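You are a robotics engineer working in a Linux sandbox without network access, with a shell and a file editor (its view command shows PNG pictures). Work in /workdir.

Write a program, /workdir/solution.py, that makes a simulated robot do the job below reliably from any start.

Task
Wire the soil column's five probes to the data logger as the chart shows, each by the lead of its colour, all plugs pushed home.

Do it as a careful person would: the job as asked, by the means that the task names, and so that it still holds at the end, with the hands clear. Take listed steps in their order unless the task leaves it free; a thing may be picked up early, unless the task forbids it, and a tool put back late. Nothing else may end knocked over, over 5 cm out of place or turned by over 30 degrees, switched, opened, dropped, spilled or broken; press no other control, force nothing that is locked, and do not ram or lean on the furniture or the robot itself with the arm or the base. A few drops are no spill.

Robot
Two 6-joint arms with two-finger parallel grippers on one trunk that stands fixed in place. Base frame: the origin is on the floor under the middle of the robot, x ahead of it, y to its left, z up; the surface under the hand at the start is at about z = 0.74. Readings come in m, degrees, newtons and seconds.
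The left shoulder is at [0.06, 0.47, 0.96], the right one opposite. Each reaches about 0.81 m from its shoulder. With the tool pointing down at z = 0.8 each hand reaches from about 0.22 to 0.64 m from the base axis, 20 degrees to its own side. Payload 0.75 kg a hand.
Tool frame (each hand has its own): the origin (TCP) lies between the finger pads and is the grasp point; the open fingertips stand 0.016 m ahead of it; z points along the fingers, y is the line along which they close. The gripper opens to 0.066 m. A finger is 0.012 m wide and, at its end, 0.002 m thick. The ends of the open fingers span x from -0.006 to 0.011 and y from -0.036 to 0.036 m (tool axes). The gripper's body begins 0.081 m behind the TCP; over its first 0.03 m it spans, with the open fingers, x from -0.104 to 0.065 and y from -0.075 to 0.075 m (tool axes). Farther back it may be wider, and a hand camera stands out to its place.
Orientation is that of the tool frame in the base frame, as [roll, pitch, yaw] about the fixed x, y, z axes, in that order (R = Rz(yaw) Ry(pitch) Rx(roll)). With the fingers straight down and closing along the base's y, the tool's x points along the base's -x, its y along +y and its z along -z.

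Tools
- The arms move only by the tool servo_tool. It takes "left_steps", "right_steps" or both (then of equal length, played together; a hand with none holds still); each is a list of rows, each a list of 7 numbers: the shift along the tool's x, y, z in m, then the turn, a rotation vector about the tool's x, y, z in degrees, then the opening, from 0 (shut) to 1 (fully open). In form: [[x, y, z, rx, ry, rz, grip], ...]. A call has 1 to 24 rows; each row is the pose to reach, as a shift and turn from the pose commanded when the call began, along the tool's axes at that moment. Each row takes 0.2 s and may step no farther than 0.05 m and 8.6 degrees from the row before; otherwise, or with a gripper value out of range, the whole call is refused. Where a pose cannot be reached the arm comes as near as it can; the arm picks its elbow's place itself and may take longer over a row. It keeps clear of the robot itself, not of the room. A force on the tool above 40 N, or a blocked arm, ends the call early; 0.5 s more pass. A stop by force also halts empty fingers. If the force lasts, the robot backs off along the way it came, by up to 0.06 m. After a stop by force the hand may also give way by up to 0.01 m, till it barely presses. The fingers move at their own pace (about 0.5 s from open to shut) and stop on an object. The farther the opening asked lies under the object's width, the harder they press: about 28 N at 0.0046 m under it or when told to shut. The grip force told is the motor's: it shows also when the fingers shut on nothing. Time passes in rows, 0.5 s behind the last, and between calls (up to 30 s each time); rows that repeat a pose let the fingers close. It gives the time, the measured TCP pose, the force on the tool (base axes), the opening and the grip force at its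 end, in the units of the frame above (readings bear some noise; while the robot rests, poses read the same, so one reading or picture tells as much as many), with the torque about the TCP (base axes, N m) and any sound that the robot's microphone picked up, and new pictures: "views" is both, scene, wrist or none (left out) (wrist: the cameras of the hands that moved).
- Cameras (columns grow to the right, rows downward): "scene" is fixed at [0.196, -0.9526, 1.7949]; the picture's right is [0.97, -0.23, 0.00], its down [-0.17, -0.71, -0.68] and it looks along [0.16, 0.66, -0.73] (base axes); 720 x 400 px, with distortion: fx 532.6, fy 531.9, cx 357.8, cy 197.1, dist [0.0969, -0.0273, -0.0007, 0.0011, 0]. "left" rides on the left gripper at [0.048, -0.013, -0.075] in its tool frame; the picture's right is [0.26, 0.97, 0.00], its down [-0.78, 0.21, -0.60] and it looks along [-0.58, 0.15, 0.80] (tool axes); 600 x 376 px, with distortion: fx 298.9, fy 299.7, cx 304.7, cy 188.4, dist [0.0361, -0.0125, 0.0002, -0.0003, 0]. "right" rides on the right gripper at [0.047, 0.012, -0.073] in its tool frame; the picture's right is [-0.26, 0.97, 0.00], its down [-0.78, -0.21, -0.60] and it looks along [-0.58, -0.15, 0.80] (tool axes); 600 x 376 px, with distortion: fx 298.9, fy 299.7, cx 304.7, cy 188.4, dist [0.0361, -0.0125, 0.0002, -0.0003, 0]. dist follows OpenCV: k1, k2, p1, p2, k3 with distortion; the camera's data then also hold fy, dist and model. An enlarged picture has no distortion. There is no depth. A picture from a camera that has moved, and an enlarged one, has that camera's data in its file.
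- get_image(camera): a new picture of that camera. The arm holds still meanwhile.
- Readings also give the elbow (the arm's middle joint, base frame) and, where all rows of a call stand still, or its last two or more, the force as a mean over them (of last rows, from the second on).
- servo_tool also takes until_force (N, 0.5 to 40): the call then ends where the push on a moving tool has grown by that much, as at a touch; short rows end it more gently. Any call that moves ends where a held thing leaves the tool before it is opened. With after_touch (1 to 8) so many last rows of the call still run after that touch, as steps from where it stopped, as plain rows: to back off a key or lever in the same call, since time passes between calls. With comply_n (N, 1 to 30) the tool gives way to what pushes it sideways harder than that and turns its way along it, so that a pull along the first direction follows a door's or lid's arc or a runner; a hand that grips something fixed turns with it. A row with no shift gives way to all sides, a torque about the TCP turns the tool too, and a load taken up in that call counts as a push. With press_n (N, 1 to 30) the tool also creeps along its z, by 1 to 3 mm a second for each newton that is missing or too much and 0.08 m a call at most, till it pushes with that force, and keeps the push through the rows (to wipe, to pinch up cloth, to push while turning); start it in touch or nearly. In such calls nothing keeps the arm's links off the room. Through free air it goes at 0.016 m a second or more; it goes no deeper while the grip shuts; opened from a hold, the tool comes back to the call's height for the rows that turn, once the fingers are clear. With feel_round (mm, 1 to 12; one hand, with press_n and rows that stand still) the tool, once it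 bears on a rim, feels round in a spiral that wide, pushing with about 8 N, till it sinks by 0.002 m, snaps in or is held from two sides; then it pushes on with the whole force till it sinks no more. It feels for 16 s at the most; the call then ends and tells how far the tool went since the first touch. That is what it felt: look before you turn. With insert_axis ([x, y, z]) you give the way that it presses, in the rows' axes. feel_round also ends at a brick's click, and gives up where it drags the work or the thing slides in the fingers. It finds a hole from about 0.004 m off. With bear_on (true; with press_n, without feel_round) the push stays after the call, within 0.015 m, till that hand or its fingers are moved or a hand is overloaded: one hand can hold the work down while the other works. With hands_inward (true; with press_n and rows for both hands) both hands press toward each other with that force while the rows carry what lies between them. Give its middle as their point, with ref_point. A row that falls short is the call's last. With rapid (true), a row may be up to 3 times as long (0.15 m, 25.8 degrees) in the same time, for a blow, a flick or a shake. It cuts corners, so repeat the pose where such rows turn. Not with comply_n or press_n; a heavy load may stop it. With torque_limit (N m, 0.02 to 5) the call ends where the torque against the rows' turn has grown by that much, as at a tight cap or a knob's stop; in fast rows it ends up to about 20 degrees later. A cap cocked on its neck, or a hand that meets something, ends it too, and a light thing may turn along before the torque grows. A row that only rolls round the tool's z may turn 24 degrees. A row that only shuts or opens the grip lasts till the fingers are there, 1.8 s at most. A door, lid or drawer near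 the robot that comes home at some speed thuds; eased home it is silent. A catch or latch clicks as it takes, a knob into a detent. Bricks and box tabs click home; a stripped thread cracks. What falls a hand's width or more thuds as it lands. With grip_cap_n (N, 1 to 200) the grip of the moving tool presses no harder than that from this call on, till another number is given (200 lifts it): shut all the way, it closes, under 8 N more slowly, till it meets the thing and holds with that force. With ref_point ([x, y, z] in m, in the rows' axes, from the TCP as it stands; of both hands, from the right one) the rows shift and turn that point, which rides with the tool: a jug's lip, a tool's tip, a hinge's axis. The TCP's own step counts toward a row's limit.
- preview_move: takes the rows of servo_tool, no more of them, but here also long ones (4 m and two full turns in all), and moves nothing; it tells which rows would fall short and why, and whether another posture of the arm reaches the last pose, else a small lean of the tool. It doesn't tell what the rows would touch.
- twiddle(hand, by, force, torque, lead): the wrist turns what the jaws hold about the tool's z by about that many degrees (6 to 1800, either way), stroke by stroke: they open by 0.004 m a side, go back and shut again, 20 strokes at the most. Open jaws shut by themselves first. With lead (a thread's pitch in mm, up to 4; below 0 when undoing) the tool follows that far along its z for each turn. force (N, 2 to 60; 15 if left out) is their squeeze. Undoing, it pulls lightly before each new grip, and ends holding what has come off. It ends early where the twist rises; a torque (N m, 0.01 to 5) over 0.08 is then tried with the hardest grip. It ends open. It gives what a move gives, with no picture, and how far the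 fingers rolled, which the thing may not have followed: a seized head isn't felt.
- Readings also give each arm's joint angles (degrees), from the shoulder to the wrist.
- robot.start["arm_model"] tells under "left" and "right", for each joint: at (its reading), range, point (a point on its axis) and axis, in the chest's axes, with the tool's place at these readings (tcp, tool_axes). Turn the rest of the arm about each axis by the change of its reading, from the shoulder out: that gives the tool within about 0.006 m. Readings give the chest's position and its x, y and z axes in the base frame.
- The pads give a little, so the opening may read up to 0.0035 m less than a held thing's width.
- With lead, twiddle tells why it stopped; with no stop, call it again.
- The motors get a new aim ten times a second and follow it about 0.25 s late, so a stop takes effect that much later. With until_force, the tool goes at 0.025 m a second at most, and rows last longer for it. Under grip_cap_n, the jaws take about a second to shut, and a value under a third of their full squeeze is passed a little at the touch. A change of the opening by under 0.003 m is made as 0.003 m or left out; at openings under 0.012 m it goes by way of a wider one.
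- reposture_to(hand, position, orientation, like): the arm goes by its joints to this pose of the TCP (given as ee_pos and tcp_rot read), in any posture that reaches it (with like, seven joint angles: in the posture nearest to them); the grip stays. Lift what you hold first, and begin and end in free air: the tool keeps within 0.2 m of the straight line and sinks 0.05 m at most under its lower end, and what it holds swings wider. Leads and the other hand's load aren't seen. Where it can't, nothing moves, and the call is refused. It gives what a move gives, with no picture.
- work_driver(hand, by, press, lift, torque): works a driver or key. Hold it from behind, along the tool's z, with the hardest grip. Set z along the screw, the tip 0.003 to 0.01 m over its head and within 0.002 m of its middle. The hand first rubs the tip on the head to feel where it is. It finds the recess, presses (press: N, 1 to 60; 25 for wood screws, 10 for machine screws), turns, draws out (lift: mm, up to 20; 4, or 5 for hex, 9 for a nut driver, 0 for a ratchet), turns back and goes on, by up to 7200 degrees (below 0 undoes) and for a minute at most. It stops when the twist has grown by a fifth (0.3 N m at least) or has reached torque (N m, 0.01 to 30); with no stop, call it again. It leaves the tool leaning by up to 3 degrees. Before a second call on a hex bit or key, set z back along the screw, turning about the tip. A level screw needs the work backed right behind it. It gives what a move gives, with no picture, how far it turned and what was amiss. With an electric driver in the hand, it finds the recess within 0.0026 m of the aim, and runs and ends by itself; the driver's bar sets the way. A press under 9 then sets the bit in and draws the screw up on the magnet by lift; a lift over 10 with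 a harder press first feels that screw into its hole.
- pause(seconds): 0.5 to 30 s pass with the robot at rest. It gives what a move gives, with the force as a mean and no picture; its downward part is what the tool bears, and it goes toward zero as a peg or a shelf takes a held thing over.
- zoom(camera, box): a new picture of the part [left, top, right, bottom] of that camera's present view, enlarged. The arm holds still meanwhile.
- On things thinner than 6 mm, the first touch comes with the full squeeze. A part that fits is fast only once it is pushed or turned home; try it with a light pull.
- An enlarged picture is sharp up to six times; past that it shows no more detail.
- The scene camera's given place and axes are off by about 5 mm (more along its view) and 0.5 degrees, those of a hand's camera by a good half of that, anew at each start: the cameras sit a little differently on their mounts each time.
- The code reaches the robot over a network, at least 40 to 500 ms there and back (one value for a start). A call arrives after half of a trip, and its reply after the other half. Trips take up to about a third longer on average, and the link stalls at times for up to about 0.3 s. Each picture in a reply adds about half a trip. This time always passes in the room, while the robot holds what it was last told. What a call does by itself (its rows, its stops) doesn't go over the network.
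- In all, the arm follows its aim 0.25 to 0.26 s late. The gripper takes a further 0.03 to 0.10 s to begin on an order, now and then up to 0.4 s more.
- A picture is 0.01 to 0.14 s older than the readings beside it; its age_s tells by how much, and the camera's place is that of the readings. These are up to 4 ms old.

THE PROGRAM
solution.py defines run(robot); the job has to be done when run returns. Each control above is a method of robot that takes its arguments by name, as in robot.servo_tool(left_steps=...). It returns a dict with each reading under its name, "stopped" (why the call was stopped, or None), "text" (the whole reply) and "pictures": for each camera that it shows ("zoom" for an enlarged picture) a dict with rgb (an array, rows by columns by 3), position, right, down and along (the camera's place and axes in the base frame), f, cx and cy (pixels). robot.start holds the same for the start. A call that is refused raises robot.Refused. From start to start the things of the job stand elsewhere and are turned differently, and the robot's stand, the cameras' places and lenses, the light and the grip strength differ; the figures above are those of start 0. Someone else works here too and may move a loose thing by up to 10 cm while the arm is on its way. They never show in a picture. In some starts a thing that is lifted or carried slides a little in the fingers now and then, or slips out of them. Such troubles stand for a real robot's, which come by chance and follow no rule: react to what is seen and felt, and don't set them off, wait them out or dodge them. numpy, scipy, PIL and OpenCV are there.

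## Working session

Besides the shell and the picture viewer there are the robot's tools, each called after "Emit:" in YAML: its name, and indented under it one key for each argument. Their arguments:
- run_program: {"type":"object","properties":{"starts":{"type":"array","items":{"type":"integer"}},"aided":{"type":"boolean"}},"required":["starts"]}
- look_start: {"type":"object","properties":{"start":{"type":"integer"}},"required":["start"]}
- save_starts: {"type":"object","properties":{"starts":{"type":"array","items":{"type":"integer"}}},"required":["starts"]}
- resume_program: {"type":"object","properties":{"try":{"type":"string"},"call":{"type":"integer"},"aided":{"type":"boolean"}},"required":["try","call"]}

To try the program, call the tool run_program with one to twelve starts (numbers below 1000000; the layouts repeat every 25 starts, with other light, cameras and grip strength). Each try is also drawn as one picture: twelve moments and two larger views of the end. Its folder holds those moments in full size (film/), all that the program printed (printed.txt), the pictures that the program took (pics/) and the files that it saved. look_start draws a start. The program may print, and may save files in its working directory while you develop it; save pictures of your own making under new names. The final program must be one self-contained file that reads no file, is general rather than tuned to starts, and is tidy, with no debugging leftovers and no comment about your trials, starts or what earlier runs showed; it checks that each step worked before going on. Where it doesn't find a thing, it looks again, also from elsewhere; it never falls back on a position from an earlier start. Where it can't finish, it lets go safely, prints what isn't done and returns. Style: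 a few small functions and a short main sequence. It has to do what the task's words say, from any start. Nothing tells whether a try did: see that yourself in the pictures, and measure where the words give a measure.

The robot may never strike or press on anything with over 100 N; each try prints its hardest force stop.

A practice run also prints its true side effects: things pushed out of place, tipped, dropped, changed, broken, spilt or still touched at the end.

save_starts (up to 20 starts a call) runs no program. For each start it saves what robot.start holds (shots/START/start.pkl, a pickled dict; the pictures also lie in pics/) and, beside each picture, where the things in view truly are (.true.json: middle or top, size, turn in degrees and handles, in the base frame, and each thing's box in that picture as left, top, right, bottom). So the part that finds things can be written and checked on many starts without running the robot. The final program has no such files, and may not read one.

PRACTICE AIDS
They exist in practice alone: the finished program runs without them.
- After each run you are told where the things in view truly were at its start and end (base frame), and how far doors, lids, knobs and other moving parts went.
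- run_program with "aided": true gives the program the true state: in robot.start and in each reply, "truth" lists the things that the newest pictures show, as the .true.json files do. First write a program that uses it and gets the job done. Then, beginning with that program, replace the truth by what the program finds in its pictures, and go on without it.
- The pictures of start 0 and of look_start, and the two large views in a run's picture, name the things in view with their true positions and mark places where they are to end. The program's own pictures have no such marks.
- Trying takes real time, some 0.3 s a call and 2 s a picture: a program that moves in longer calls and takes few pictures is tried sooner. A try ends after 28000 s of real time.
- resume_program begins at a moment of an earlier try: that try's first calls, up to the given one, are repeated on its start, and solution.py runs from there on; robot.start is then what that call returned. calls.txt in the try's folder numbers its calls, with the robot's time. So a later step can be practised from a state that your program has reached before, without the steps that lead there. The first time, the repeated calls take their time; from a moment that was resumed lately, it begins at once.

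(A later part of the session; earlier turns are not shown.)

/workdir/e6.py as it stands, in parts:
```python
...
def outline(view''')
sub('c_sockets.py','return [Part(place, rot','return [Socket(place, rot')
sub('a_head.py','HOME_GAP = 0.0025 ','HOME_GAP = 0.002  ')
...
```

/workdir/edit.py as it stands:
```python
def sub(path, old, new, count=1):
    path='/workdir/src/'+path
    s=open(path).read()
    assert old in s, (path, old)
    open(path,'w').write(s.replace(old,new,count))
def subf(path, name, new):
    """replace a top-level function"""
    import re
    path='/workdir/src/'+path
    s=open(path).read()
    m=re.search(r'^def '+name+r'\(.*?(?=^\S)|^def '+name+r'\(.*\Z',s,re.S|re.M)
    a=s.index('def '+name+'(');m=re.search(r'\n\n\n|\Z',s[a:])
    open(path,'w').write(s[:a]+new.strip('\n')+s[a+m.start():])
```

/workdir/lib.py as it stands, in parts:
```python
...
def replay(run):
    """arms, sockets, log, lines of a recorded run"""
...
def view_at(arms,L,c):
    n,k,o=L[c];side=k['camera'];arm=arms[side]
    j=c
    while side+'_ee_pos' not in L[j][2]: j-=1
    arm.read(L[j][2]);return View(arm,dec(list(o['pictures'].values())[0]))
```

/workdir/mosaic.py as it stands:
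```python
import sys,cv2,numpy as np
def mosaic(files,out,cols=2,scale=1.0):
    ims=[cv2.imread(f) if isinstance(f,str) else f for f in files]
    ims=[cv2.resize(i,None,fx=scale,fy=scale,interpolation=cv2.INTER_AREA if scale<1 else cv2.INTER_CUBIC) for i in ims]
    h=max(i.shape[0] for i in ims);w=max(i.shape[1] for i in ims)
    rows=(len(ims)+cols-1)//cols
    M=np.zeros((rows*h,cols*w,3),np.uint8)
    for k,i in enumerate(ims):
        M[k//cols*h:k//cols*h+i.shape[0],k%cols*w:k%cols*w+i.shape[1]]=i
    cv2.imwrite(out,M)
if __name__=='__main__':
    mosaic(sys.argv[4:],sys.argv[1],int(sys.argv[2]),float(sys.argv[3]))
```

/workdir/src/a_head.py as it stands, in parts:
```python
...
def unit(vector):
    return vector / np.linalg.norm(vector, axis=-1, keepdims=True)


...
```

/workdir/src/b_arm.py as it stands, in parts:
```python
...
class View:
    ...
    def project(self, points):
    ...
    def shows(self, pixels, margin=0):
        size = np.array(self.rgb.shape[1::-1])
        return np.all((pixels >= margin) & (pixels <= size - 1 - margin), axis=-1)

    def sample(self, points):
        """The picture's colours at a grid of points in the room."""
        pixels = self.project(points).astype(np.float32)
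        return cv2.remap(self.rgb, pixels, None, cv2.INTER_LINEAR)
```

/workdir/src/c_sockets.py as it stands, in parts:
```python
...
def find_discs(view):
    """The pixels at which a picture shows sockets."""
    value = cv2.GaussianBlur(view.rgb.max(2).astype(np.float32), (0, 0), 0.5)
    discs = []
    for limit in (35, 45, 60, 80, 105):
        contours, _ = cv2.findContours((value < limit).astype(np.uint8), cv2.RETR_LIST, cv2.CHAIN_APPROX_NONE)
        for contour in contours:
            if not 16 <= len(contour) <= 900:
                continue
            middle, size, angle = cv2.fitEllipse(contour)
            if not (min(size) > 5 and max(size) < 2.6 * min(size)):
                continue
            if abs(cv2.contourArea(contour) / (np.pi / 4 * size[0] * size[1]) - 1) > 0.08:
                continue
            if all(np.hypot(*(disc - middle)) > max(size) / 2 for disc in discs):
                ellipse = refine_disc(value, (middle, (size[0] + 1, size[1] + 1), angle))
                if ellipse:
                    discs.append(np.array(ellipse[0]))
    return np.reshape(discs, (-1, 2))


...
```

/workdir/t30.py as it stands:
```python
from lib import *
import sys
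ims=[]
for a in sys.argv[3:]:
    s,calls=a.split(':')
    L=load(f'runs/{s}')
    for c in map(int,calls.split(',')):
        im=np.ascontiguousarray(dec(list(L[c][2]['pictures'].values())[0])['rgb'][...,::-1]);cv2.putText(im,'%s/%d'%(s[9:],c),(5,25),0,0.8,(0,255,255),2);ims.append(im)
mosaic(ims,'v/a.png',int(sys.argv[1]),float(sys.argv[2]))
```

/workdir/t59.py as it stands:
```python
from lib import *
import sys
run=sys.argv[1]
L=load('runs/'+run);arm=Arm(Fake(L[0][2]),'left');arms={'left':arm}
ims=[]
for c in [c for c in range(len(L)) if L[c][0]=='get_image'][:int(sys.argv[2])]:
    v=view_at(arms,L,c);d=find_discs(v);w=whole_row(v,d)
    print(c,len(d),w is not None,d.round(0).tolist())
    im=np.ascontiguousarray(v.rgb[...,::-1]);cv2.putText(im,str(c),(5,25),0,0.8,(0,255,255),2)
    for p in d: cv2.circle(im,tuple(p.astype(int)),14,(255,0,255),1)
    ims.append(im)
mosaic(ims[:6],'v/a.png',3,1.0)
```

View /workdir/v/a.png

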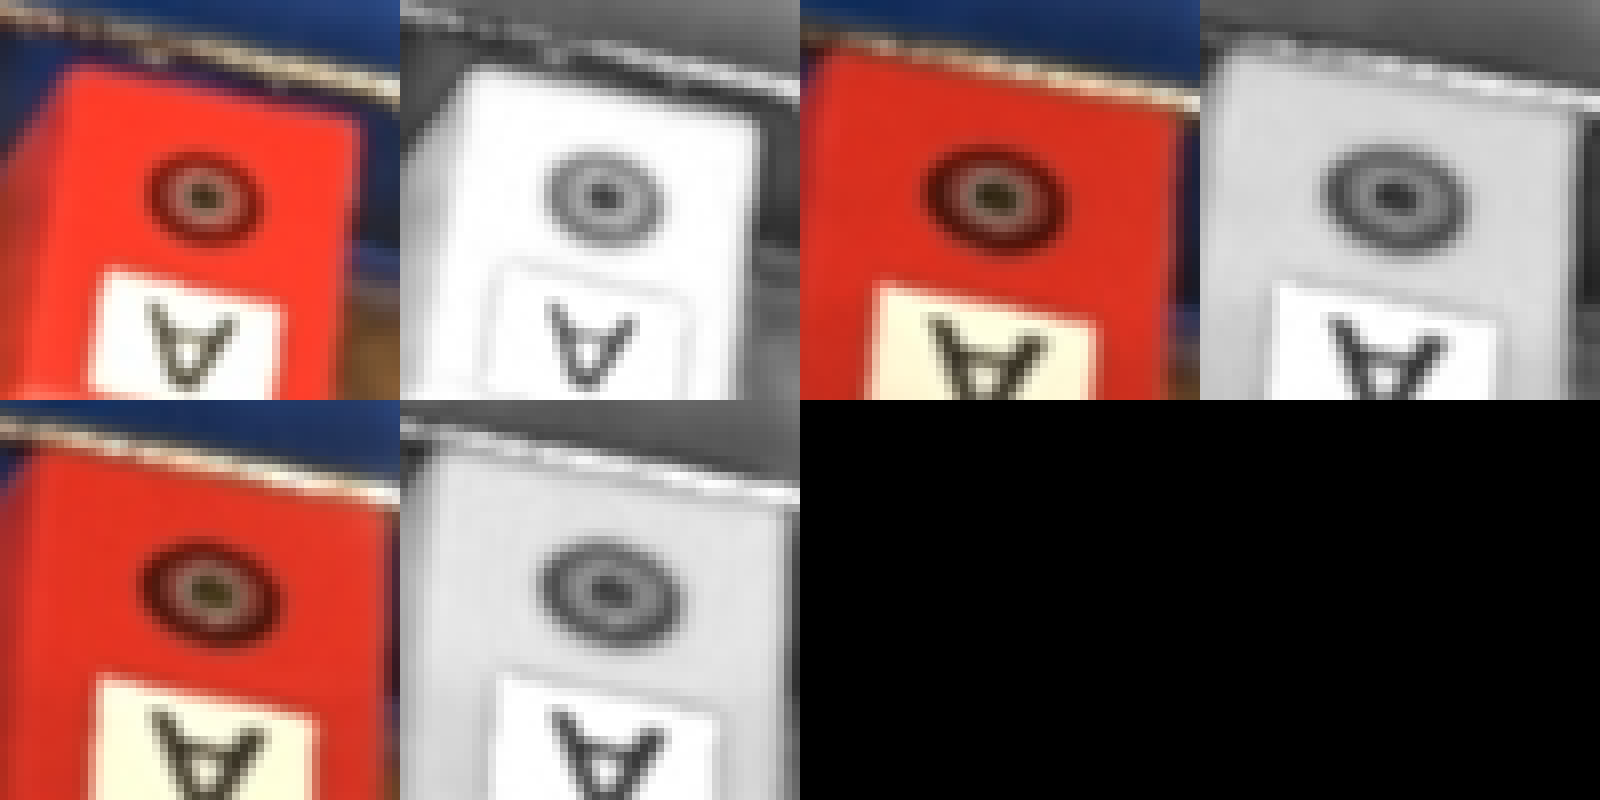

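```bash
cd /workdir && python - <<'EOF'
from edit import *
sub('c_sockets.py','(35, 45, 60, 80, 105)','(35, 45, 60, 80, 105, 135, 170)')
EOF
python t59.py 028_start216 12 | cut -c1-160; sed -n '/^== right yellow/,/BROKE OFF 1505/p' runs/028_start205/out.txt | grep -v ' push ' | cut -c1-190 | sed -n '40,140p'
```

```text
4 7 True [[254.0, 92.0], [392.0, 122.0], [320.0, 107.0], [193.0, 78.0], [43.0, 44.0], [11.0, 37.0], [470.0, 139.0]]
12 7 True [[477.0, 96.0], [387.0, 79.0], [232.0, 49.0], [58.0, 14.0], [306.0, 64.0], [21.0, 6.0], [578.0, 114.0]]
18 7 False [[430.0, 88.0], [267.0, 58.0], [526.0, 105.0], [345.0, 72.0], [83.0, 21.0], [44.0, 13.0], [7.0, 6.0]]
23 5 True [[320.0, 67.0], [406.0, 84.0], [242.0, 52.0], [170.0, 37.0], [501.0, 102.0]]
31 6 True [[433.0, 87.0], [348.0, 71.0], [271.0, 55.0], [199.0, 41.0], [28.0, 5.0], [528.0, 104.0]]
38 6 True [[389.0, 75.0], [234.0, 45.0], [479.0, 92.0], [308.0, 60.0], [57.0, 9.0], [579.0, 111.0]]
42 5 True [[226.0, 83.0], [290.0, 97.0], [165.0, 69.0], [108.0, 57.0], [359.0, 112.0]]
50 6 True [[430.0, 91.0], [346.0, 75.0], [269.0, 60.0], [198.0, 45.0], [28.0, 10.0], [524.0, 108.0]]
54 7 True [[387.0, 80.0], [231.0, 50.0], [477.0, 97.0], [306.0, 65.0], [54.0, 14.0], [17.0, 7.0], [579.0, 115.0]]
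59 8 False [[422.0, 127.0], [115.0, 64.0], [505.0, 143.0], [348.0, 112.0], [280.0, 99.0], [79.0, 57.0], [46.0, 50.0], [13.0, 43.0]]
65 7 False [[508.0, 109.0], [412.0, 92.0], [197.0, 52.0], [70.0, 28.0], [153.0, 44.0], [110.0, 36.0], [31.0, 20.0]]
69 5 True [[209.0, 45.0], [138.0, 30.0], [72.0, 15.0], [284.0, 62.0], [366.0, 79.0]]
   1194 r to [ 0.26 -0.2   0.98] err [ 2.6  2.7 -7.3] [-0.6  0.1 -0. ] F [6.8 5.8 0.8] w 0.0656 t 1405.1  []
   1198 r to [ 0.26 -0.35  0.98] err [0.5 1.1 0.7] [ 0.7 -0.6 -0.4] F [ 6.7  4.2 -0.8] w 0.0656 t 1410.0  []
   1205 r to [ 0.26 -0.5   0.98] err [-3.2  0.3 -0.1] [ 0.9 -0.2 -0.1] F [ 7.2 -1.  -0.7] w 0.0656 t 1418.3  []
== right blue 1209 [0.4587 0.0256 0.7466] -66 0.77 {'green': 0.04, 'blue': 0.05}
   1209 r to [0.4168 0.0504 0.8822] err [ 15.6 -31.6   0.1] [-3.5  0.1  2.9] F [ -9.7 -11.8  -0.2] w 0.0656 t 1426.4  []
   1210 r to [0.4168 0.0504 0.8822] err [ 0.6  1.4 -0.5] [ 0.1 -0.7  0.1] F [ -7.3 -12.5   0.9] w 0.0656 t 1427.4  []
  close 1217 [([0.459, 0.025, 0.745], -66, -0.0, 0.86)]
  plan (20, 0, 0, 0.028, 0.007) 0.04
   1219 r to [0.4198 0.0095 0.86  ] err [ 0.1  1.2 -9.1] [-0.3  0.1 -0.1] F [ 8.5 13.5 -1. ] w 0.0275 t 1437.9  []
   1220 r to [0.4433 0.0199 0.7895] err [ 2.3  4.6 10.7] [ 1.  -0.8 -0.4] F [ -8.8 -11.    2. ] w 0.0275 t 1439.5  []
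  hover 1227 [0.4592 0.0239 0.743 ] -0.01 -66.2 0.89
   1228 r to [0.4471 0.0201 0.7776] err [3.6 2.8 5. ] [ 1.1 -0.6  0.1] F [1.4 2.2 2.6] w 0.0275 t 1447.3  []
   1229 r to [0.4505 0.0216 0.7672] err [1.2 0.6 0.5] [-0.3 -0.1  0.5] F [ -8.2 -12.1   1.7] w 0.0275 t 1448.1  []
   1230 r to [0.4524 0.0225 0.7616] err [1.9 1.4 1.2] [ 0.3 -0.2 -0.2] F [ -8.8 -11.6   3.5] w 0.0275 t 1448.9  []
   1231 r to [0.4532 0.0228 0.7592] err [1.5 1.2 3.2] [ 0.4 -0.1 -0. ] F [-4.1 -5.1  6.6] w 0.0275 t 1449.8  []
   1233 r to [0.4541 0.0232 0.7567] err [1.2 1.4 4.1] [ 0.1 -0.1 -0. ] F [ -9.3 -14.2   7.6] w 0.0176 t 1451.4  []
  grip 0.0126 [-0.0025 -0.0035  0.0176] [-0.9 -2.4  5.5]
   1235 r to [0.4222 0.0255 0.8343] err [  0.1  -2.7 -14.7] [-1.   0.6 -0.2] F [ 7.9 12.6 -4. ] w 0.0126 t 1454.0  []
   1236 r to [ 0.4061 -0.3044  0.845 ] err [ 40.7 144.   -4.3] [ 9.7 -6.6 -3.9] F [1.5 1.3 0.7] w 0.0 t 1457.1  ['heard: pop, thud']
TROUBLE 1236 the right arm was stopped
   1238 r to [ 0.4318 -0.1565  0.8986] err [-1.2 -0.2 -7.2]  F [-1.2 -2.  -4.8] w 0.028 t 1459.7  []
   1239 r to [ 0.33 -0.27  0.98] err [ 0.1 -0.7  4.1] [ 0.7 -0.4 -0.3] F [8.2 3.7 0.1] w 0.0659 t 1463.5  []
   1243 r to [ 0.33 -0.42  0.98] err [ 0.6 -0.3  3.3] [ 1.4 -0.9  0.2] F [ 7.9  1.3 -0.3] w 0.0659 t 1468.5  []
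   1248 r to [ 0.33 -0.12  0.98] err [ 0.3 -2.1  2.9] [-0.4 -0.6 -0. ] F [-8.9 -8.4 -3.6] w 0.0659 t 1475.5  []
   1254 r to [ 0.33 -0.57  0.98] err [-2.   1.9 -3.8] [ 1.1 -0.  -0.2] F [ 8.9 -2.1  0.9] w 0.0659 t 1485.0  []
   1258 r to [ 0.43 -0.5   0.98] err [-5.  -0.1 -4.9] [ 0.2  0.6 -0.1] F [-8.7  1.  -1.4] w 0.0659 t 1489.5  []
   1266 r to [ 0.43 -0.35  0.98] err [ 1.6 -1.7 -0.8] [-0.6 -0.3 -0. ] F [-7.3 -3.7 -2.4] w 0.0659 t 1498.7  []
   1274 r to [ 0.43 -0.2   0.98] err [ 1.4 -0.2 -0.7] [-0.3 -0.3 -0.1] F [-10.6  -6.7  -3.3] w 0.0659 t 1507.8  []
   1281 r to [ 0.39 -0.1   0.98] err [ 2.9  1.7 -1.5] [-0.4 -0.4 -0.1] F [ -9.4 -10.4  -3.6] w 0.0659 t 1515.7  []
   1289 r to [ 0.26 -0.2   0.98] err [ 1.7  2.4 -4.5] [-0.3 -0.5 -0.3] F [7.2 6.2 0.4] w 0.0659 t 1525.8  []
   1293 r to [ 0.26 -0.35  0.98] err [ 2.3  0.8 -0.4] [ 0.8 -0.3 -0. ] F [ 6.6  3.2 -0.2] w 0.0659 t 1530.5  []
   1297 r to [ 0.26 -0.5   0.98] err [-1.1 -0.7 -2.2] [ 0.7 -0.1  0.1] F [ 7.2 -0.7 -0.1] w 0.0659 t 1535.1  []
== right green 1301 [ 0.3213 -0.0306  0.7467] -98 0.72 {'green': 0.05, 'blue': 0.13}
   1301 r to [0.3345 0.0075 0.8847] err [-2.5 -3.1 -6.3] [-1.   0.5  0.3] F [ -5.8 -11.   -0.4] w 0.0659 t 1543.0  []
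  close 1308 [([0.321, -0.033, 0.744], -99, -0.01, 0.88)]
  plan (0, 0, 15, 0.028, 0.007) 0.04
   1310 r to [ 0.3215 -0.0281  0.865 ] err [ 0.1  0.5 -3. ] [-0.3 -0.1 -0.3] F [ -7.  -13.2  -1.3] w 0.028 t 1552.5  []
   1311 r to [ 0.3215 -0.0281  0.79  ] err [-0.5  0.2 -4.3] [-0.2 -0.1 -0.6] F [1.5 3.9 2.6] w 0.028 t 1554.2  []
  hover 1315 [ 0.3209 -0.0321  0.745 ] -0.01 -98.4 0.89
   1316 r to [ 0.3215 -0.0277  0.7763] err [-0.  -1.9 -3.7] [-0.5 -0.  -0. ] F [ -5.3 -11.4   2.6] w 0.028 t 1558.7  []
   1317 r to [ 0.3215 -0.0277  0.7653] err [ 0.6 -1.4 -3.1] [-0.3  0.   0.4] F [-4.5 -8.5  2.1] w 0.028 t 1559.5  []
   1318 r to [ 0.3215 -0.0277  0.7593] err [ 0.7  0.2 -0.5] [-0.2 -0.1 -0. ] F [-4.7 -9.5  7.4] w 0.028 t 1560.3  []
   1319 r to [ 0.3215 -0.0277  0.7568] err [0.9 1.1 1.2] [ 0.2 -0.2 -0.1] F [ 5.7  6.8 12.1] w 0.0282 t 1561.2  []
  grip 0.0126 [-0.0026 -0.0031  0.014 ] [ 4.3  2.6 11.7]
   1321 r to [ 0.3237 -0.0128  0.8414] err [ -2.6  -3.3 -13.9] [-1.   0.9  0.4] F [-2.  -1.2 -5.3] w 0.0125 t 1564.0  []
   1322 r to [ 0.4054 -0.2594  0.845 ] err [-0.1  4.7  2.2] [1.3 0.3 0.1] F [ 7.2  6.1 -2.4] w 0.0125 t 1567.7  []
   held 1325 [-3.2 -0.4 13.7] tilt 13.4 yaw 0.0 0.78 
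  roll 0
   1326 r to [ 0.4351 -0.2284  0.8313] err [1.8 1.  4.4] [ 0.6 -0.3  0.3] F [-6.2 -3.9  2.6] w 0.0125 t 1573.1  []
   1327 r to [ 0.4701 -0.2278  0.8063] err [ 0.7 -0.9  0.6] [ 0.2 -0.1  0.3] F [-7.6 -3.6  2. ] w 0.0125 t 1574.5  []
   held 1334 [-3.5 -0.7 14.4] tilt 12.5 yaw -0.1 0.81 
   socket [-0.1 -0.4  0.4] 1.0
   1335 r to [ 0.4867 -0.2277  0.8075] err [ 0.  -1.9 -1. ] [ 0.2  0.1 -0.2] F [-8.5 -4.7  0.2] w 0.0125 t 1582.3  []
   held 1342 [-3.3 -0.6 14.4] tilt 12.0 yaw -0.0 0.78 
   socket [-0.4  0.1  0.1] 1.0
   1343 r to [ 0.4946 -0.2275  0.8076] err [ 1.  -1.5 -0.1] [-0.1  0.1 -0.1] F [-7.9 -4.7  1.2] w 0.0125 t 1590.1  []
   1344 r to [ 0.4996 -0.2274  0.8076] err [ 0.6 -1.  -0.3] [-0.1  0.2 -0. ] F [-9.  -4.8  0.7] w 0.0125 t 1590.9  []
   1345 r to [ 0.5026 -0.2274  0.8076] err [ 1.3 -1.   0.8] [ 0.   0.  -0.2] F [-7.7 -4.9  1.3] w 0.0125 t 1591.7  []
   tip [-0.7 -1.1  0.7]
   1363 r to [ 0.5139 -0.2259  0.8542] err [ 0.4  1.  -7.4]  F [ 8.4  4.9 -2.1] w 0.0243 t 1608.2  []
   1364 r to [ 0.5026 -0.2278  0.858 ] err [-0.4 -0.7  2.7] [ 0.2 -0.2  0.1] F [ 8.3  4.9 -1.6] w 0.0285 t 1609.6  []
   seat 1367 [-0.2 -0.7 -0.7 -0.7 -0.5] 0.99
   1368 r to [ 0.5017 -0.2286  0.88  ] err [-2.7  0.6  1.1]  F [-0.7 -0.3 -4.8] w 0.0659 t 1612.9  []
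   1369 r to [ 0.33 -0.27  0.98] err [-0.3 -0.3  3.9] [ 0.5 -1.1  0.2] F [ 7.1  4.8 -0.4] w 0.0659 t 1615.3  []
   1374 r to [ 0.33 -0.42  0.98] err [-0.1 -2.2  6.3] [ 0.9 -0.5  0.3] F [8.5 1.9 0.9] w 0.0659 t 1621.1  []
   1378 r to [ 0.33 -0.12  0.98] err [-3.1 -2.2  2.7] [-0.5 -0.1  0.1] F [-7.3 -8.6 -3.8] w 0.0659 t 1626.8  []
== right blue 1383 [ 0.3944 -0.0437  0.7451] -112 0.92 {'blue': 0.15}
   1383 r to [ 0.4317 -0.0284  0.8833] err [-35.8 -34.3  33.6] [ -3.2  10.8 -80.5] F [-4.8 -6.   0.2] w 0.0659 t 1636.0  []
   1384 r to [ 0.4317 -0.0284  0.8833] err [ 0.1  2.7 -1.2] [ 0.  -0.4  0.5] F [-5.7 -8.2  1.5] w 0.0659 t 1639.5  []
  close 1390 [([0.392, -0.046, 0.743], -113, 0.01, 0.94)]
   1406 r to [0.4569 0.0492 0.9338] err [-17.6 -39.9 -48.7] [  24.9   61.6 -153.4] F [ 5.5  4.9 -2.9] w 0.0659 t 1653.5  []
   1407 r to [0.4569 0.0492 0.9338] err [ -4.1  -9.4 -11. ] [-13.6 -21.3  43. ] F [ 5.8  8.1 -1.3] w 0.0659 t 1658.9  []
   1408 r to [0.4569 0.0492 0.9338] err [ 0.  -0.4  0.8] [ 0.1  0.1 -0.3] F [ 9.4 11.   0.4] w 0.0659 t 1661.3  []
   1413 r to [ 0.5052 -0.0246  0.9339] err [-27.7  41.7  -3.2] [-71.7 -48.3 150.8] F [10.6 14.1  0.5] w 0.0659 t 1670.3  []
   1414 r to [ 0.5052 -0.0246  0.9339] err [-5.7 10.6  0.2] [ 22.6  11.1 -35.4] F [ 9.6 11.4  0. ] w 0.0659 t 1675.5  []
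   1415 r to [ 0.5052 -0.0246  0.9339] err [ 0.5 -0.   1.8] [ 0.1 -0.4  0.1] F [10.1 11.4  0.1] w 0.0659 t 1677.8  []
   1418 r to [0.371  0.0668 0.9341] err [ 75.8 -51.7  -3. ] [ -4.2 -69.9 130. ] F [ -9.9 -11.2  -2.8] w 0.0659 t 1684.4  []
   1419 r to [0.371  0.0668 0.9341] err [ 5.4 -3.4 -2.8] [ 1.  -7.2  9.3] F [ 0.  -1.2  1.6] w 0.0659 t 1689.6  []
   1420 r to [0.371  0.0668 0.9341] err [-1.1  0.9 -0.6] [-0.1  0.2 -0. ] F [-5.6 -7.1 -0.6] w 0.0659 t 1690.9  []
  plan (0, 180, 15, 0.024, 0.007) 0.14
   1424 r to [ 0.3904 -0.05    0.8646] err [-0.7 10.7 -3.3] [  1.7   4.7 -11.4] F [ 8.   9.3 -1.3] w 0.024 t 1698.7  []
   1425 r to [ 0.3904 -0.05    0.8646] err [-0.2 -0.2  0.3] [-0.2 -0.1 -0.2] F [ 7.2  8.2 -2. ] w 0.024 t 1699.9  []
   1426 r to [ 0.3904 -0.05    0.7896] err [4.4 1.9 8.1] [ 0.6 -0.9 -0.1] F [1.5 2.8 3.4] w 0.024 t 1701.5  []
  hover 1433 [ 0.3943 -0.0439  0.7451] 0.0 -111.6 0.94
   1434 r to [ 0.3926 -0.0481  0.7763] err [-1.4 -1.3 -0.2] [ 0.1 -0.   0.2] F [-5.2 -5.8  2.9] w 0.024 t 1709.4  []
   1435 r to [ 0.3926 -0.0481  0.7653] err [1.7 1.  1.1] [ 0.4 -0.2 -0.1] F [-6.1 -7.2  3. ] w 0.024 t 1710.2  []
   1436 r to [ 0.3926 -0.0481  0.7593] err [0.7 1.5 1.4] [ 0.3 -0.4 -0.2] F [1.3 0.7 2.3] w 0.024 t 1711.0  []
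   1437 r to [ 0.3926 -0.0481  0.7568] err [1.2 2.1 2.9] [ 0.2  0.1 -0.1] F [-8.  -9.5  6.6] w 0.0242 t 1711.8  []
  grip 0.0126 [ 0.0023 -0.0003  0.0146] [-5.8 -6.9  5.3]
   1439 r to [ 0.3981 -0.0342  0.8412] err [-1.1 -2.  -9.9] [-0.8  0.7  0.3] F [-0.3 -1.2 -4.6] w 0.0126 t 1714.5  []
TROUBLE 1439 the blue plug has to be gripped the other way round
   1440 r to [ 0.3694 -0.0437  0.85  ] err [ 2.  13.5  4.3] [ 5.   4.2 25. ] F [-4.7 -2.  -2.4] w 0.0126 t 1719.7  []
   1441 r to [ 0.3694 -0.0437  0.85  ] err [ 2.2 -1.4  2.4] [-0.1 -0.2 -1.1] F [-7.5 -9.2 -0.1] w 0.0126 t 1721.6  []
   1442 r to [ 0.3694 -0.0437  0.785 ] err [0.2 0.7 4. ] [-0.  -0.5 -0.9] F [3.2 5.8 2.9] w 0.0126 t 1723.0  []
   1443 r to [ 0.3694 -0.0437  0.77  ] err [1.3 2.4 9.9] [ 0.8 -0.4  0.1] F [ 0.6  5.4 13.1] w 0.0126 t 1723.8  []
   1444 r to [ 0.3694 -0.0437  0.764 ] err [ 2.2  4.5 14.7] [ 1.  -0.7  0.2] F [-9.  -8.  21.6] w 0.0126 t 1724.7  []
   1445 r to [ 0.3694 -0.0437  0.7605] err [ 0.6  9.9 10.6] [ 2.  -1.   0.3] F [-3.4  1.1 24.4] w 0.013 t 1725.5  []
   1448 r to [ 0.3657 -0.0245  0.8156] err [-2.7 -2.3 -9.5]  F [-1. -2. -5.] w 0.0278 t 1728.9  []
   1449 r to [ 0.3629 -0.0268  0.88  ] err [ 0.2 -0.4  0.5]  F [-0.9 -2.  -4.1] w 0.0658 t 1730.6  []
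   1450 r to [ 0.33 -0.27  0.98] err [1.  1.2 2.9] [ 1.5 -0.2 -0.1] F [ 7.8  5.1 -0.1] w 0.0658 t 1734.6  []
   1455 r to [ 0.33 -0.42  0.98] err [-0.2 -2.6  2.8] [ 1.1 -0.1  0.1] F [8.7 1.1 0.8] w 0.0658 t 1740.4  []
```

View /workdir/runs/028_start205/film.png

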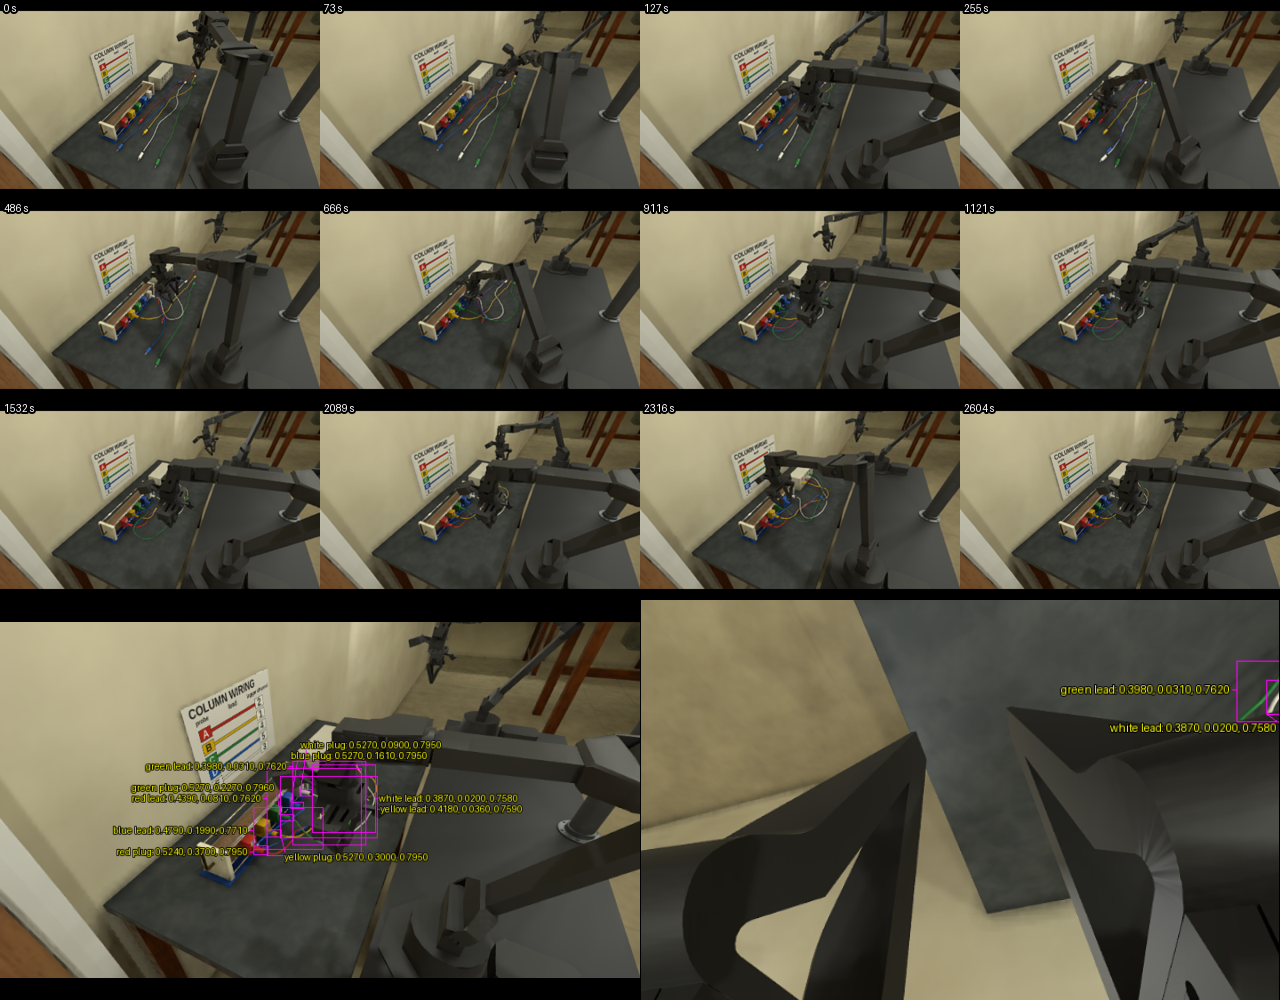

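```bash
cd /workdir && python - <<'EOF'
from lib import *
arms,socks,L,lines=replay('runs/028_start205')
print([(c,L[c][1]['camera'][0],view_at(arms,L,c).hand[0].round(2).tolist()) for c in range(125,1240) if L[c][0]=='get_image' and view_at(arms,L,c).hand[0][2]>0.95])
EOF
sed -n '/^== left blue 131/,/^== left yellow/p' runs/028_start205/out.txt | cut -c1-170
```

```text
[(126, 'l', [0.33, 0.27, 0.98]), (130, 'l', [0.33, 0.42, 0.98]), (168, 'l', [0.33, 0.27, 0.98]), (173, 'l', [0.33, 0.42, 0.98]), (210, 'l', [0.33, 0.27, 0.98]), (215, 'l', [0.33, 0.42, 0.98]), (323, 'l', [0.33, 0.27, 0.99]), (327, 'l', [0.33, 0.42, 0.98]), (396, 'l', [0.33, 0.27, 0.99]), (400, 'l', [0.33, 0.42, 0.98]), (467, 'l', [0.33, 0.27, 0.99]), (471, 'l', [0.33, 0.42, 0.98]), (476, 'l', [0.33, 0.12, 0.98]), (480, 'l', [0.33, 0.57, 0.98]), (487, 'l', [0.43, 0.5, 0.98]), (495, 'l', [0.43, 0.35, 0.98]), (502, 'l', [0.43, 0.2, 0.98]), (509, 'l', [0.39, 0.1, 0.98]), (575, 'l', [0.33, 0.27, 0.99]), (579, 'l', [0.33, 0.42, 0.99]), (585, 'l', [0.33, 0.12, 0.98]), (757, 'r', [0.33, -0.27, 0.98]), (761, 'r', [0.33, -0.42, 0.98]), (769, 'r', [0.33, -0.12, 0.98]), (773, 'r', [0.33, -0.57, 0.97]), (777, 'r', [0.43, -0.5, 0.98]), (784, 'r', [0.43, -0.35, 0.98]), (790, 'r', [0.43, -0.2, 0.98]), (798, 'r', [0.39, -0.1, 0.98]), (803, 'r', [0.26, -0.2, 0.97]), (808, 'r', [0.26, -0.35, 0.98]), (812, 'r', [0.26, -0.5, 0.98]), (890, 'r', [0.33, -0.27, 0.98]), (897, 'r', [0.33, -0.42, 0.98]), (903, 'r', [0.33, -0.12, 0.98]), (907, 'r', [0.33, -0.57, 0.98]), (915, 'r', [0.43, -0.5, 0.98]), (919, 'r', [0.43, -0.35, 0.98]), (923, 'r', [0.43, -0.2, 0.98]), (931, 'r', [0.39, -0.1, 0.97]), (935, 'r', [0.26, -0.2, 0.97]), (940, 'r', [0.26, -0.35, 0.98]), (945, 'r', [0.26, -0.5, 0.98]), (1016, 'r', [0.33, -0.27, 0.98]), (1020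, 'r', [0.33, -0.42, 0.98]), (1026, 'r', [0.33, -0.12, 0.98]), (1031, 'r', [0.33, -0.57, 0.98]), (1037, 'r', [0.43, -0.5, 0.98]), (1043, 'r', [0.43, -0.35, 0.98]), (1051, 'r', [0.43, -0.2, 0.98]), (1059, 'r', [0.39, -0.1, 0.98]), (1063, 'r', [0.26, -0.2, 0.98]), (1067, 'r', [0.26, -0.35, 0.98]), (1072, 'r', [0.26, -0.5, 0.98]), (1148, 'r', [0.33, -0.27, 0.99]), (1154, 'r', [0.33, -0.42, 0.98]), (1160, 'r', [0.33, -0.12, 0.98]), (1165, 'r', [0.33, -0.57, 0.98]), (1173, 'r', [0.43, -0.5, 0.98]), (1181, 'r', [0.43, -0.35, 0.98]), (1185, 'r', [0.43, -0.2, 0.98]), (1193, 'r', [0.39, -0.1, 0.97]), (1197, 'r', [0.26, -0.2, 0.97]), (1204, 'r', [0.26, -0.35, 0.98]), (1208, 'r', [0.26, -0.5, 0.98])]
== left blue 131 [0.5262 0.4758 0.7459] 88 0.89 {'red': 0.0, 'yellow': 0.0, 'blue': 0.0, 'green': 0.0, 'white': 0.0}
   131 l to [0.5311 0.405  0.8724] err [-1.4  0.5 -1.6] [-0.1  0.4  0.3] F [-7.   1.7  0.7] w 0.0659 t 179.6  []
  close 138 [([0.523, 0.475, 0.747], 89, 0.0, 0.88)]
  drag 141 (10, 180, 10, 0.016, 0.0022) plug [0.5228 0.4749 0.7474] cord [0.5174 0.3887 0.7422] spot [0.4283 0.4049 0.7474] 0.0
   142 l to [0.4952 0.3879 0.8666] err [ 7.4  0.9 -4.7] [-3.2  7.4 34.5] F [ 9.2 -2.5 -2.2] w 0.0158 t 192.8  []
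   143 l to [0.4952 0.3879 0.8666] err [-0.4  0.3  0.7] [-0.  -0.2 -0.1] F [ 8.  -1.3 -2.1] w 0.0158 t 194.8  []
   144 l to [0.508  0.3904 0.7928] err [ 1.2 -0.7  3.6] [-0.1 -0.8 -0.2] F [-5.9  0.2  2.1] w 0.0158 t 196.4  []
  cordhover 150 [1.  1.4 0. ] 0.0
   152 l to [0.5107 0.3922 0.7829] err [ 0.5 -0.4 -0.2] [-0.1 -0.5 -0.3] F [-6.9  0.5  2.8] w 0.0158 t 203.2  []
   153 l to [0.5133 0.3927 0.7682] err [ 2.4 -1.   0.3] [-0.3 -0.7  0. ] F [-7.   0.5  2.5] w 0.0158 t 204.0  []
   154 l to [0.5145 0.3929 0.7613] err [ 2.5 -0.2  0.5] [-0.2 -0.6  0.2] F [-6.4  0.1  2.8] w 0.0158 t 204.8  []
   155 l to [0.5155 0.3931 0.7554] err [3.2 0.1 5.9] [ 0.1 -0.6  0.1] F [-19.7   2.3  15.9] w 0.017 t 205.7  []
  cordgrip 0.0029 [-1.3  0.5 -0.3]
   158 l to [0.5105 0.3909 0.778 ] err [-3.   2.4 -5.8] [ 0.1  0.5 -0.4] F [ 6.4 -0.7 -5.1] w 0.0029 t 208.4  []
   159 l to [0.3519 0.3556 0.778 ] err [ 0.5 -0.7  3.8] [ 0.2 -0.4  0.1] F [ 5.4 -1.2 -4.7] w 0.0029 t 211.1  []
   160 l to [0.3543 0.3561 0.7642] err [ 1.  -1.7  5.9] [-0.3 -0.7 -0.2] F [-4.4  0.9  3.7] w 0.0029 t 211.9  []
   163 l to [0.3474 0.3605 0.8129] err [ 0.2 -0.3 -2.2]  F [ 5.3 -1.9 -3.9] w 0.0238 t 215.2  []
   164 l to [0.3476 0.3602 0.88  ] err [-0.6  0.1  0.6]  F [-0.4 -0.1 -5.1] w 0.0659 t 216.8  []
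   165 l to [0.33 0.27 0.98] err [ 0.5 -0.7 -0. ] [ 0.2 -0.3  0.1] F [-6.7  3.6 -2.3] w 0.0659 t 220.9  []
   169 l to [0.33 0.42 0.98] err [ 0.6 -2.5  1.4] [-0.1 -0.6  0.4] F [ 7.  -2.3 -0.3] w 0.0659 t 228.0  []
== left red 174 [0.522  0.2757 0.7463] 86 1.0 {'red': 0.0, 'yellow': 0.0, 'green': 0.0, 'blue': 0.1, 'white': 0.0}
   174 l to [0.5245 0.2041 0.8729] err [-1.6  0.7 -2.3] [ 0.3 -0.  -0.1] F [-8.9  6.4 -0.3] w 0.0659 t 237.4  []
  close 179 [([0.52, 0.277, 0.747], 86, 0.01, 0.89)]
  drag 182 (10, 180, 0, 0.016, 0.0022) plug [0.5196 0.2771 0.7475] cord [0.5168 0.2399 0.7422] spot [0.4292 0.1474 0.7475] 0.0
   183 l to [0.4948 0.2414 0.8671] err [ 12.2 -12.   -3.9] [-4.2  1.4 41.9] F [ 9.8 -5.1 -2.3] w 0.0158 t 248.5  []
   184 l to [0.4948 0.2414 0.8671] err [ 0.1 -0.4  1.3] [-0.1 -0.2 -0.1] F [ 7.7 -4.1 -1.5] w 0.0158 t 250.7  []
   185 l to [0.5078 0.2414 0.7932] err [ 2.6 -1.8  7.7] [-0.5 -1.1  0.2] F [-3.6  2.1  2.5] w 0.0158 t 252.3  []
  cordhover 192 [3. 0. 0.] 0.0
   194 l to [0.5126 0.2414 0.7834] err [ 0.9  0.7 -0.4] [-0.1 -0.   0.1] F [-7.8  3.8  1.7] w 0.0158 t 260.2  []
   195 l to [0.5152 0.2414 0.7686] err [-0.1  0.6 -0.4] [-0.1  0.  -0.1] F [-7.4  3.3  1.6] w 0.0158 t 261.1  []
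   196 l to [0.5164 0.2414 0.7617] err [ 1.4 -0.2  0.2] [ 0.  -0.1  0. ] F [-7.4  3.3  2.2] w 0.0158 t 261.9  []
   197 l to [0.5174 0.2414 0.7558] err [ 1.2 -0.1  4. ] [-0.1 -0.3  0. ] F [-4.9  0.3 13.8] w 0.0165 t 262.7  []
  cordgrip 0.0019 [-7.9  2.5 13.3]
   199 l to [0.5104 0.2414 0.7784] err [ -0.7   1.8 -10.5] [0.2 0.8 0.3] F [ 7.8 -3.5 -3.5] w 0.0019 t 264.7  []
   200 l to [0.4012 0.118  0.7784] err [ 0.6  1.5 -1.3] [ 0.9 -0.3  0.2] F [ 4.2 -5.1 -4.3] w 0.0019 t 266.7  []
   201 l to [0.4036 0.118  0.7647] err [ 1.2 -1.7  5.2] [-0.4 -0.8 -0.3] F [-4.7  3.8  2.6] w 0.0019 t 267.5  []
   204 l to [0.3972 0.1163 0.8131] err [-0.3  1.  -4.4]  F [ 6.  -6.2 -3.2] w 0.0238 t 270.8  []
   205 l to [0.3969 0.1174 0.88  ] err [-2.9 -0.7  0.3]  F [-0.7  1.6 -5.2] w 0.0659 t 272.4  []
   206 l to [0.33 0.27 0.98] err [-1.2  0.2  3.8] [-0.8  0.1 -0.2] F [ 7.5 -4.   0.6] w 0.0659 t 276.8  []
   211 l to [0.33 0.42 0.98] err [-0.8  1.2  1.5] [-1.3 -0.6  0.1] F [7.2 0.  1.2] w 0.0659 t 285.3  []
== left yellow 216 [0.4581 0.3381 0.7453] 83 1.0 {'red': 0.0, 'yellow': 0.0, 'green': 0.0, 'blue': 0.1, 'white': 0.0}
```

```bash
cd /workdir && cat > t61.py <<'EOF'
"""top-down composites of scans: t61.py RUN c1,c2,c3 c4,c5 ..."""
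from lib import *
import sys
arms,socks,L,lines=replay('runs/'+sys.argv[1])
xs=np.arange(0.62,0.18,-0.001);ys=np.arange(0.6,-0.55,-0.00125)
xs=np.arange(0.62,0.18,-0.00125)
grid=np.stack(np.broadcast_arrays(xs[:,None],ys,0.75),-1)
ims=[]
for a in sys.argv[2:]:
    out=np.zeros(grid.shape[:2]+(3,),np.uint8);best=np.full(grid.shape[:2],-1.0)
    for c in map(int,a.split(',')):
        v=view_at(arms,L,c);px=v.project(grid);im=v.sample(grid)
        m=np.zeros((376,600),np.float32);m[:]=1
        ok=v.shows(px,2)&(((grid-v.place)@v.axes[:,2])>0.05)
        dark=cv2.dilate((cv2.blur(im.max(2),(9,9))<52).astype(np.uint8),np.ones((5,5)))>0
        sc=np.where(ok,unit(v.place-grid)[...,2]*np.where(dark,0.3,1),-2)
        out[sc>best]=im[sc>best];best=np.maximum(best,sc)
    out=np.ascontiguousarray(out[...,::-1]);cv2.putText(out,a,(5,20),0,0.6,(0,255,255),2);ims.append(out)
mosaic(ims,'v/a.png',2,1.0)
EOF
python t61.py 028_start205 126,130 168,173 210,215 323,327 396,400 467,471,476,495,502 575,579,585 757,769,790,798 1148,1160,1185,1193
```

```text
(no output)
```

View /workdir/v/a.png

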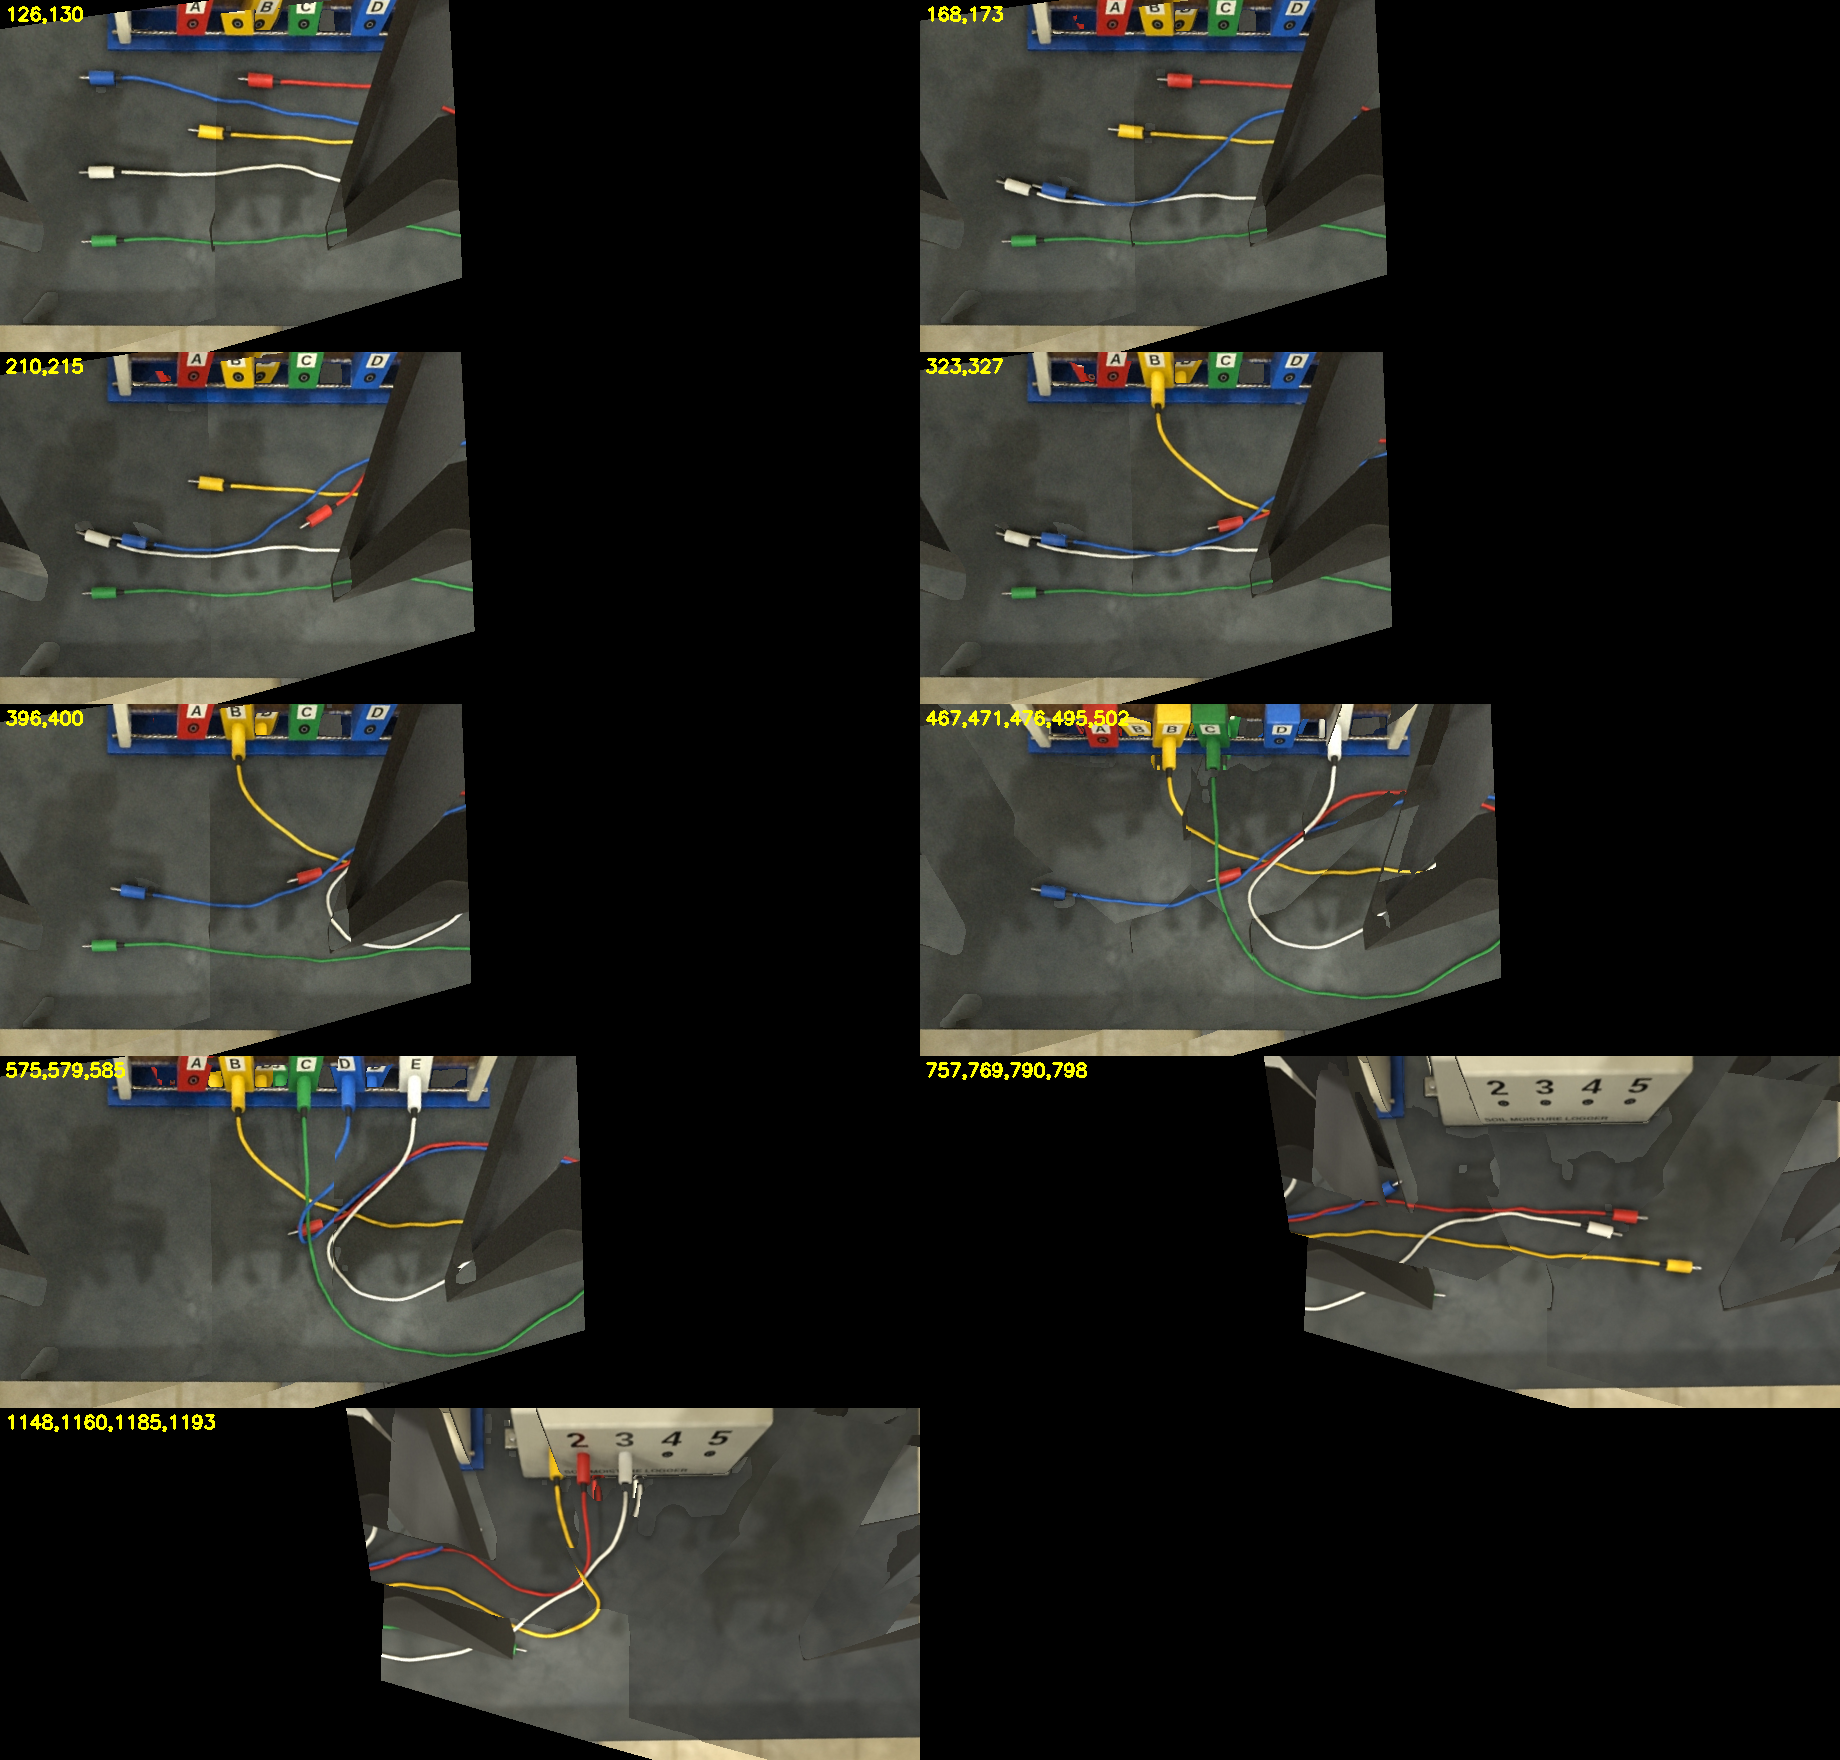

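```bash
cd /workdir && sed -n '/^== left red 586/,/^== right red/p' runs/028_start205/out.txt | grep -E 'close|hover|held|seat|regrip|entered|plan|grip|tip|SNAP' | cut -c1-150 | head -30
```

```text
  close 590 [([0.404, 0.215, 0.747], 106, 0.01, 0.72)]
  plan (0, 0, 15, 0.024, 0.007) 0.03
  hover 600 [0.405  0.2136 0.7472] 0.0 107.9 0.88
  grip 0.0125 [-0.0031 -0.0007  0.016 ] [-1.7  0.1 13. ]
   held 612 [-3.5  0.  14.9] tilt 12.4 yaw 0.9 0.64 
   held 621 [-3.4  0.6 14.8] tilt 12.6 yaw 0.9 0.75 
   held 626 [-3.8  0.8 15.3] tilt 11.2 yaw 0.6 0.75 
   tip [-2.2 -0.2 -1. ]
   held 657 [-3.8  0.8 15.3] tilt 11.2 yaw 0.6 0.75 KEPT 0.52
  entered 15.1 [ 0.5 -1.1]
   seat 663 [3.5 3.3 3.  3.3 3.3] 0.98
  regrip 0.0125 3.0
   tip [12.  0.  0.]
   seat 692 [3.8 3.5 3.3 3.5 3.8] 0.99
  regrip 0.0125 3.3
   tip [11.8  0.   0. ]
   seat 723 [3.8 3.8 3.5 3.8 3.8] 0.99
  regrip 0.0125 3.5
   tip [11.5  0.   0. ]
   seat 750 [3.5 3.5 3.3 3.5 3.5] 0.99
```

```bash
cd /workdir && python t30.py 3 1.0 028_start205:590,600,612,621,626,657,663,750,1217
```

```text
(no output)
```

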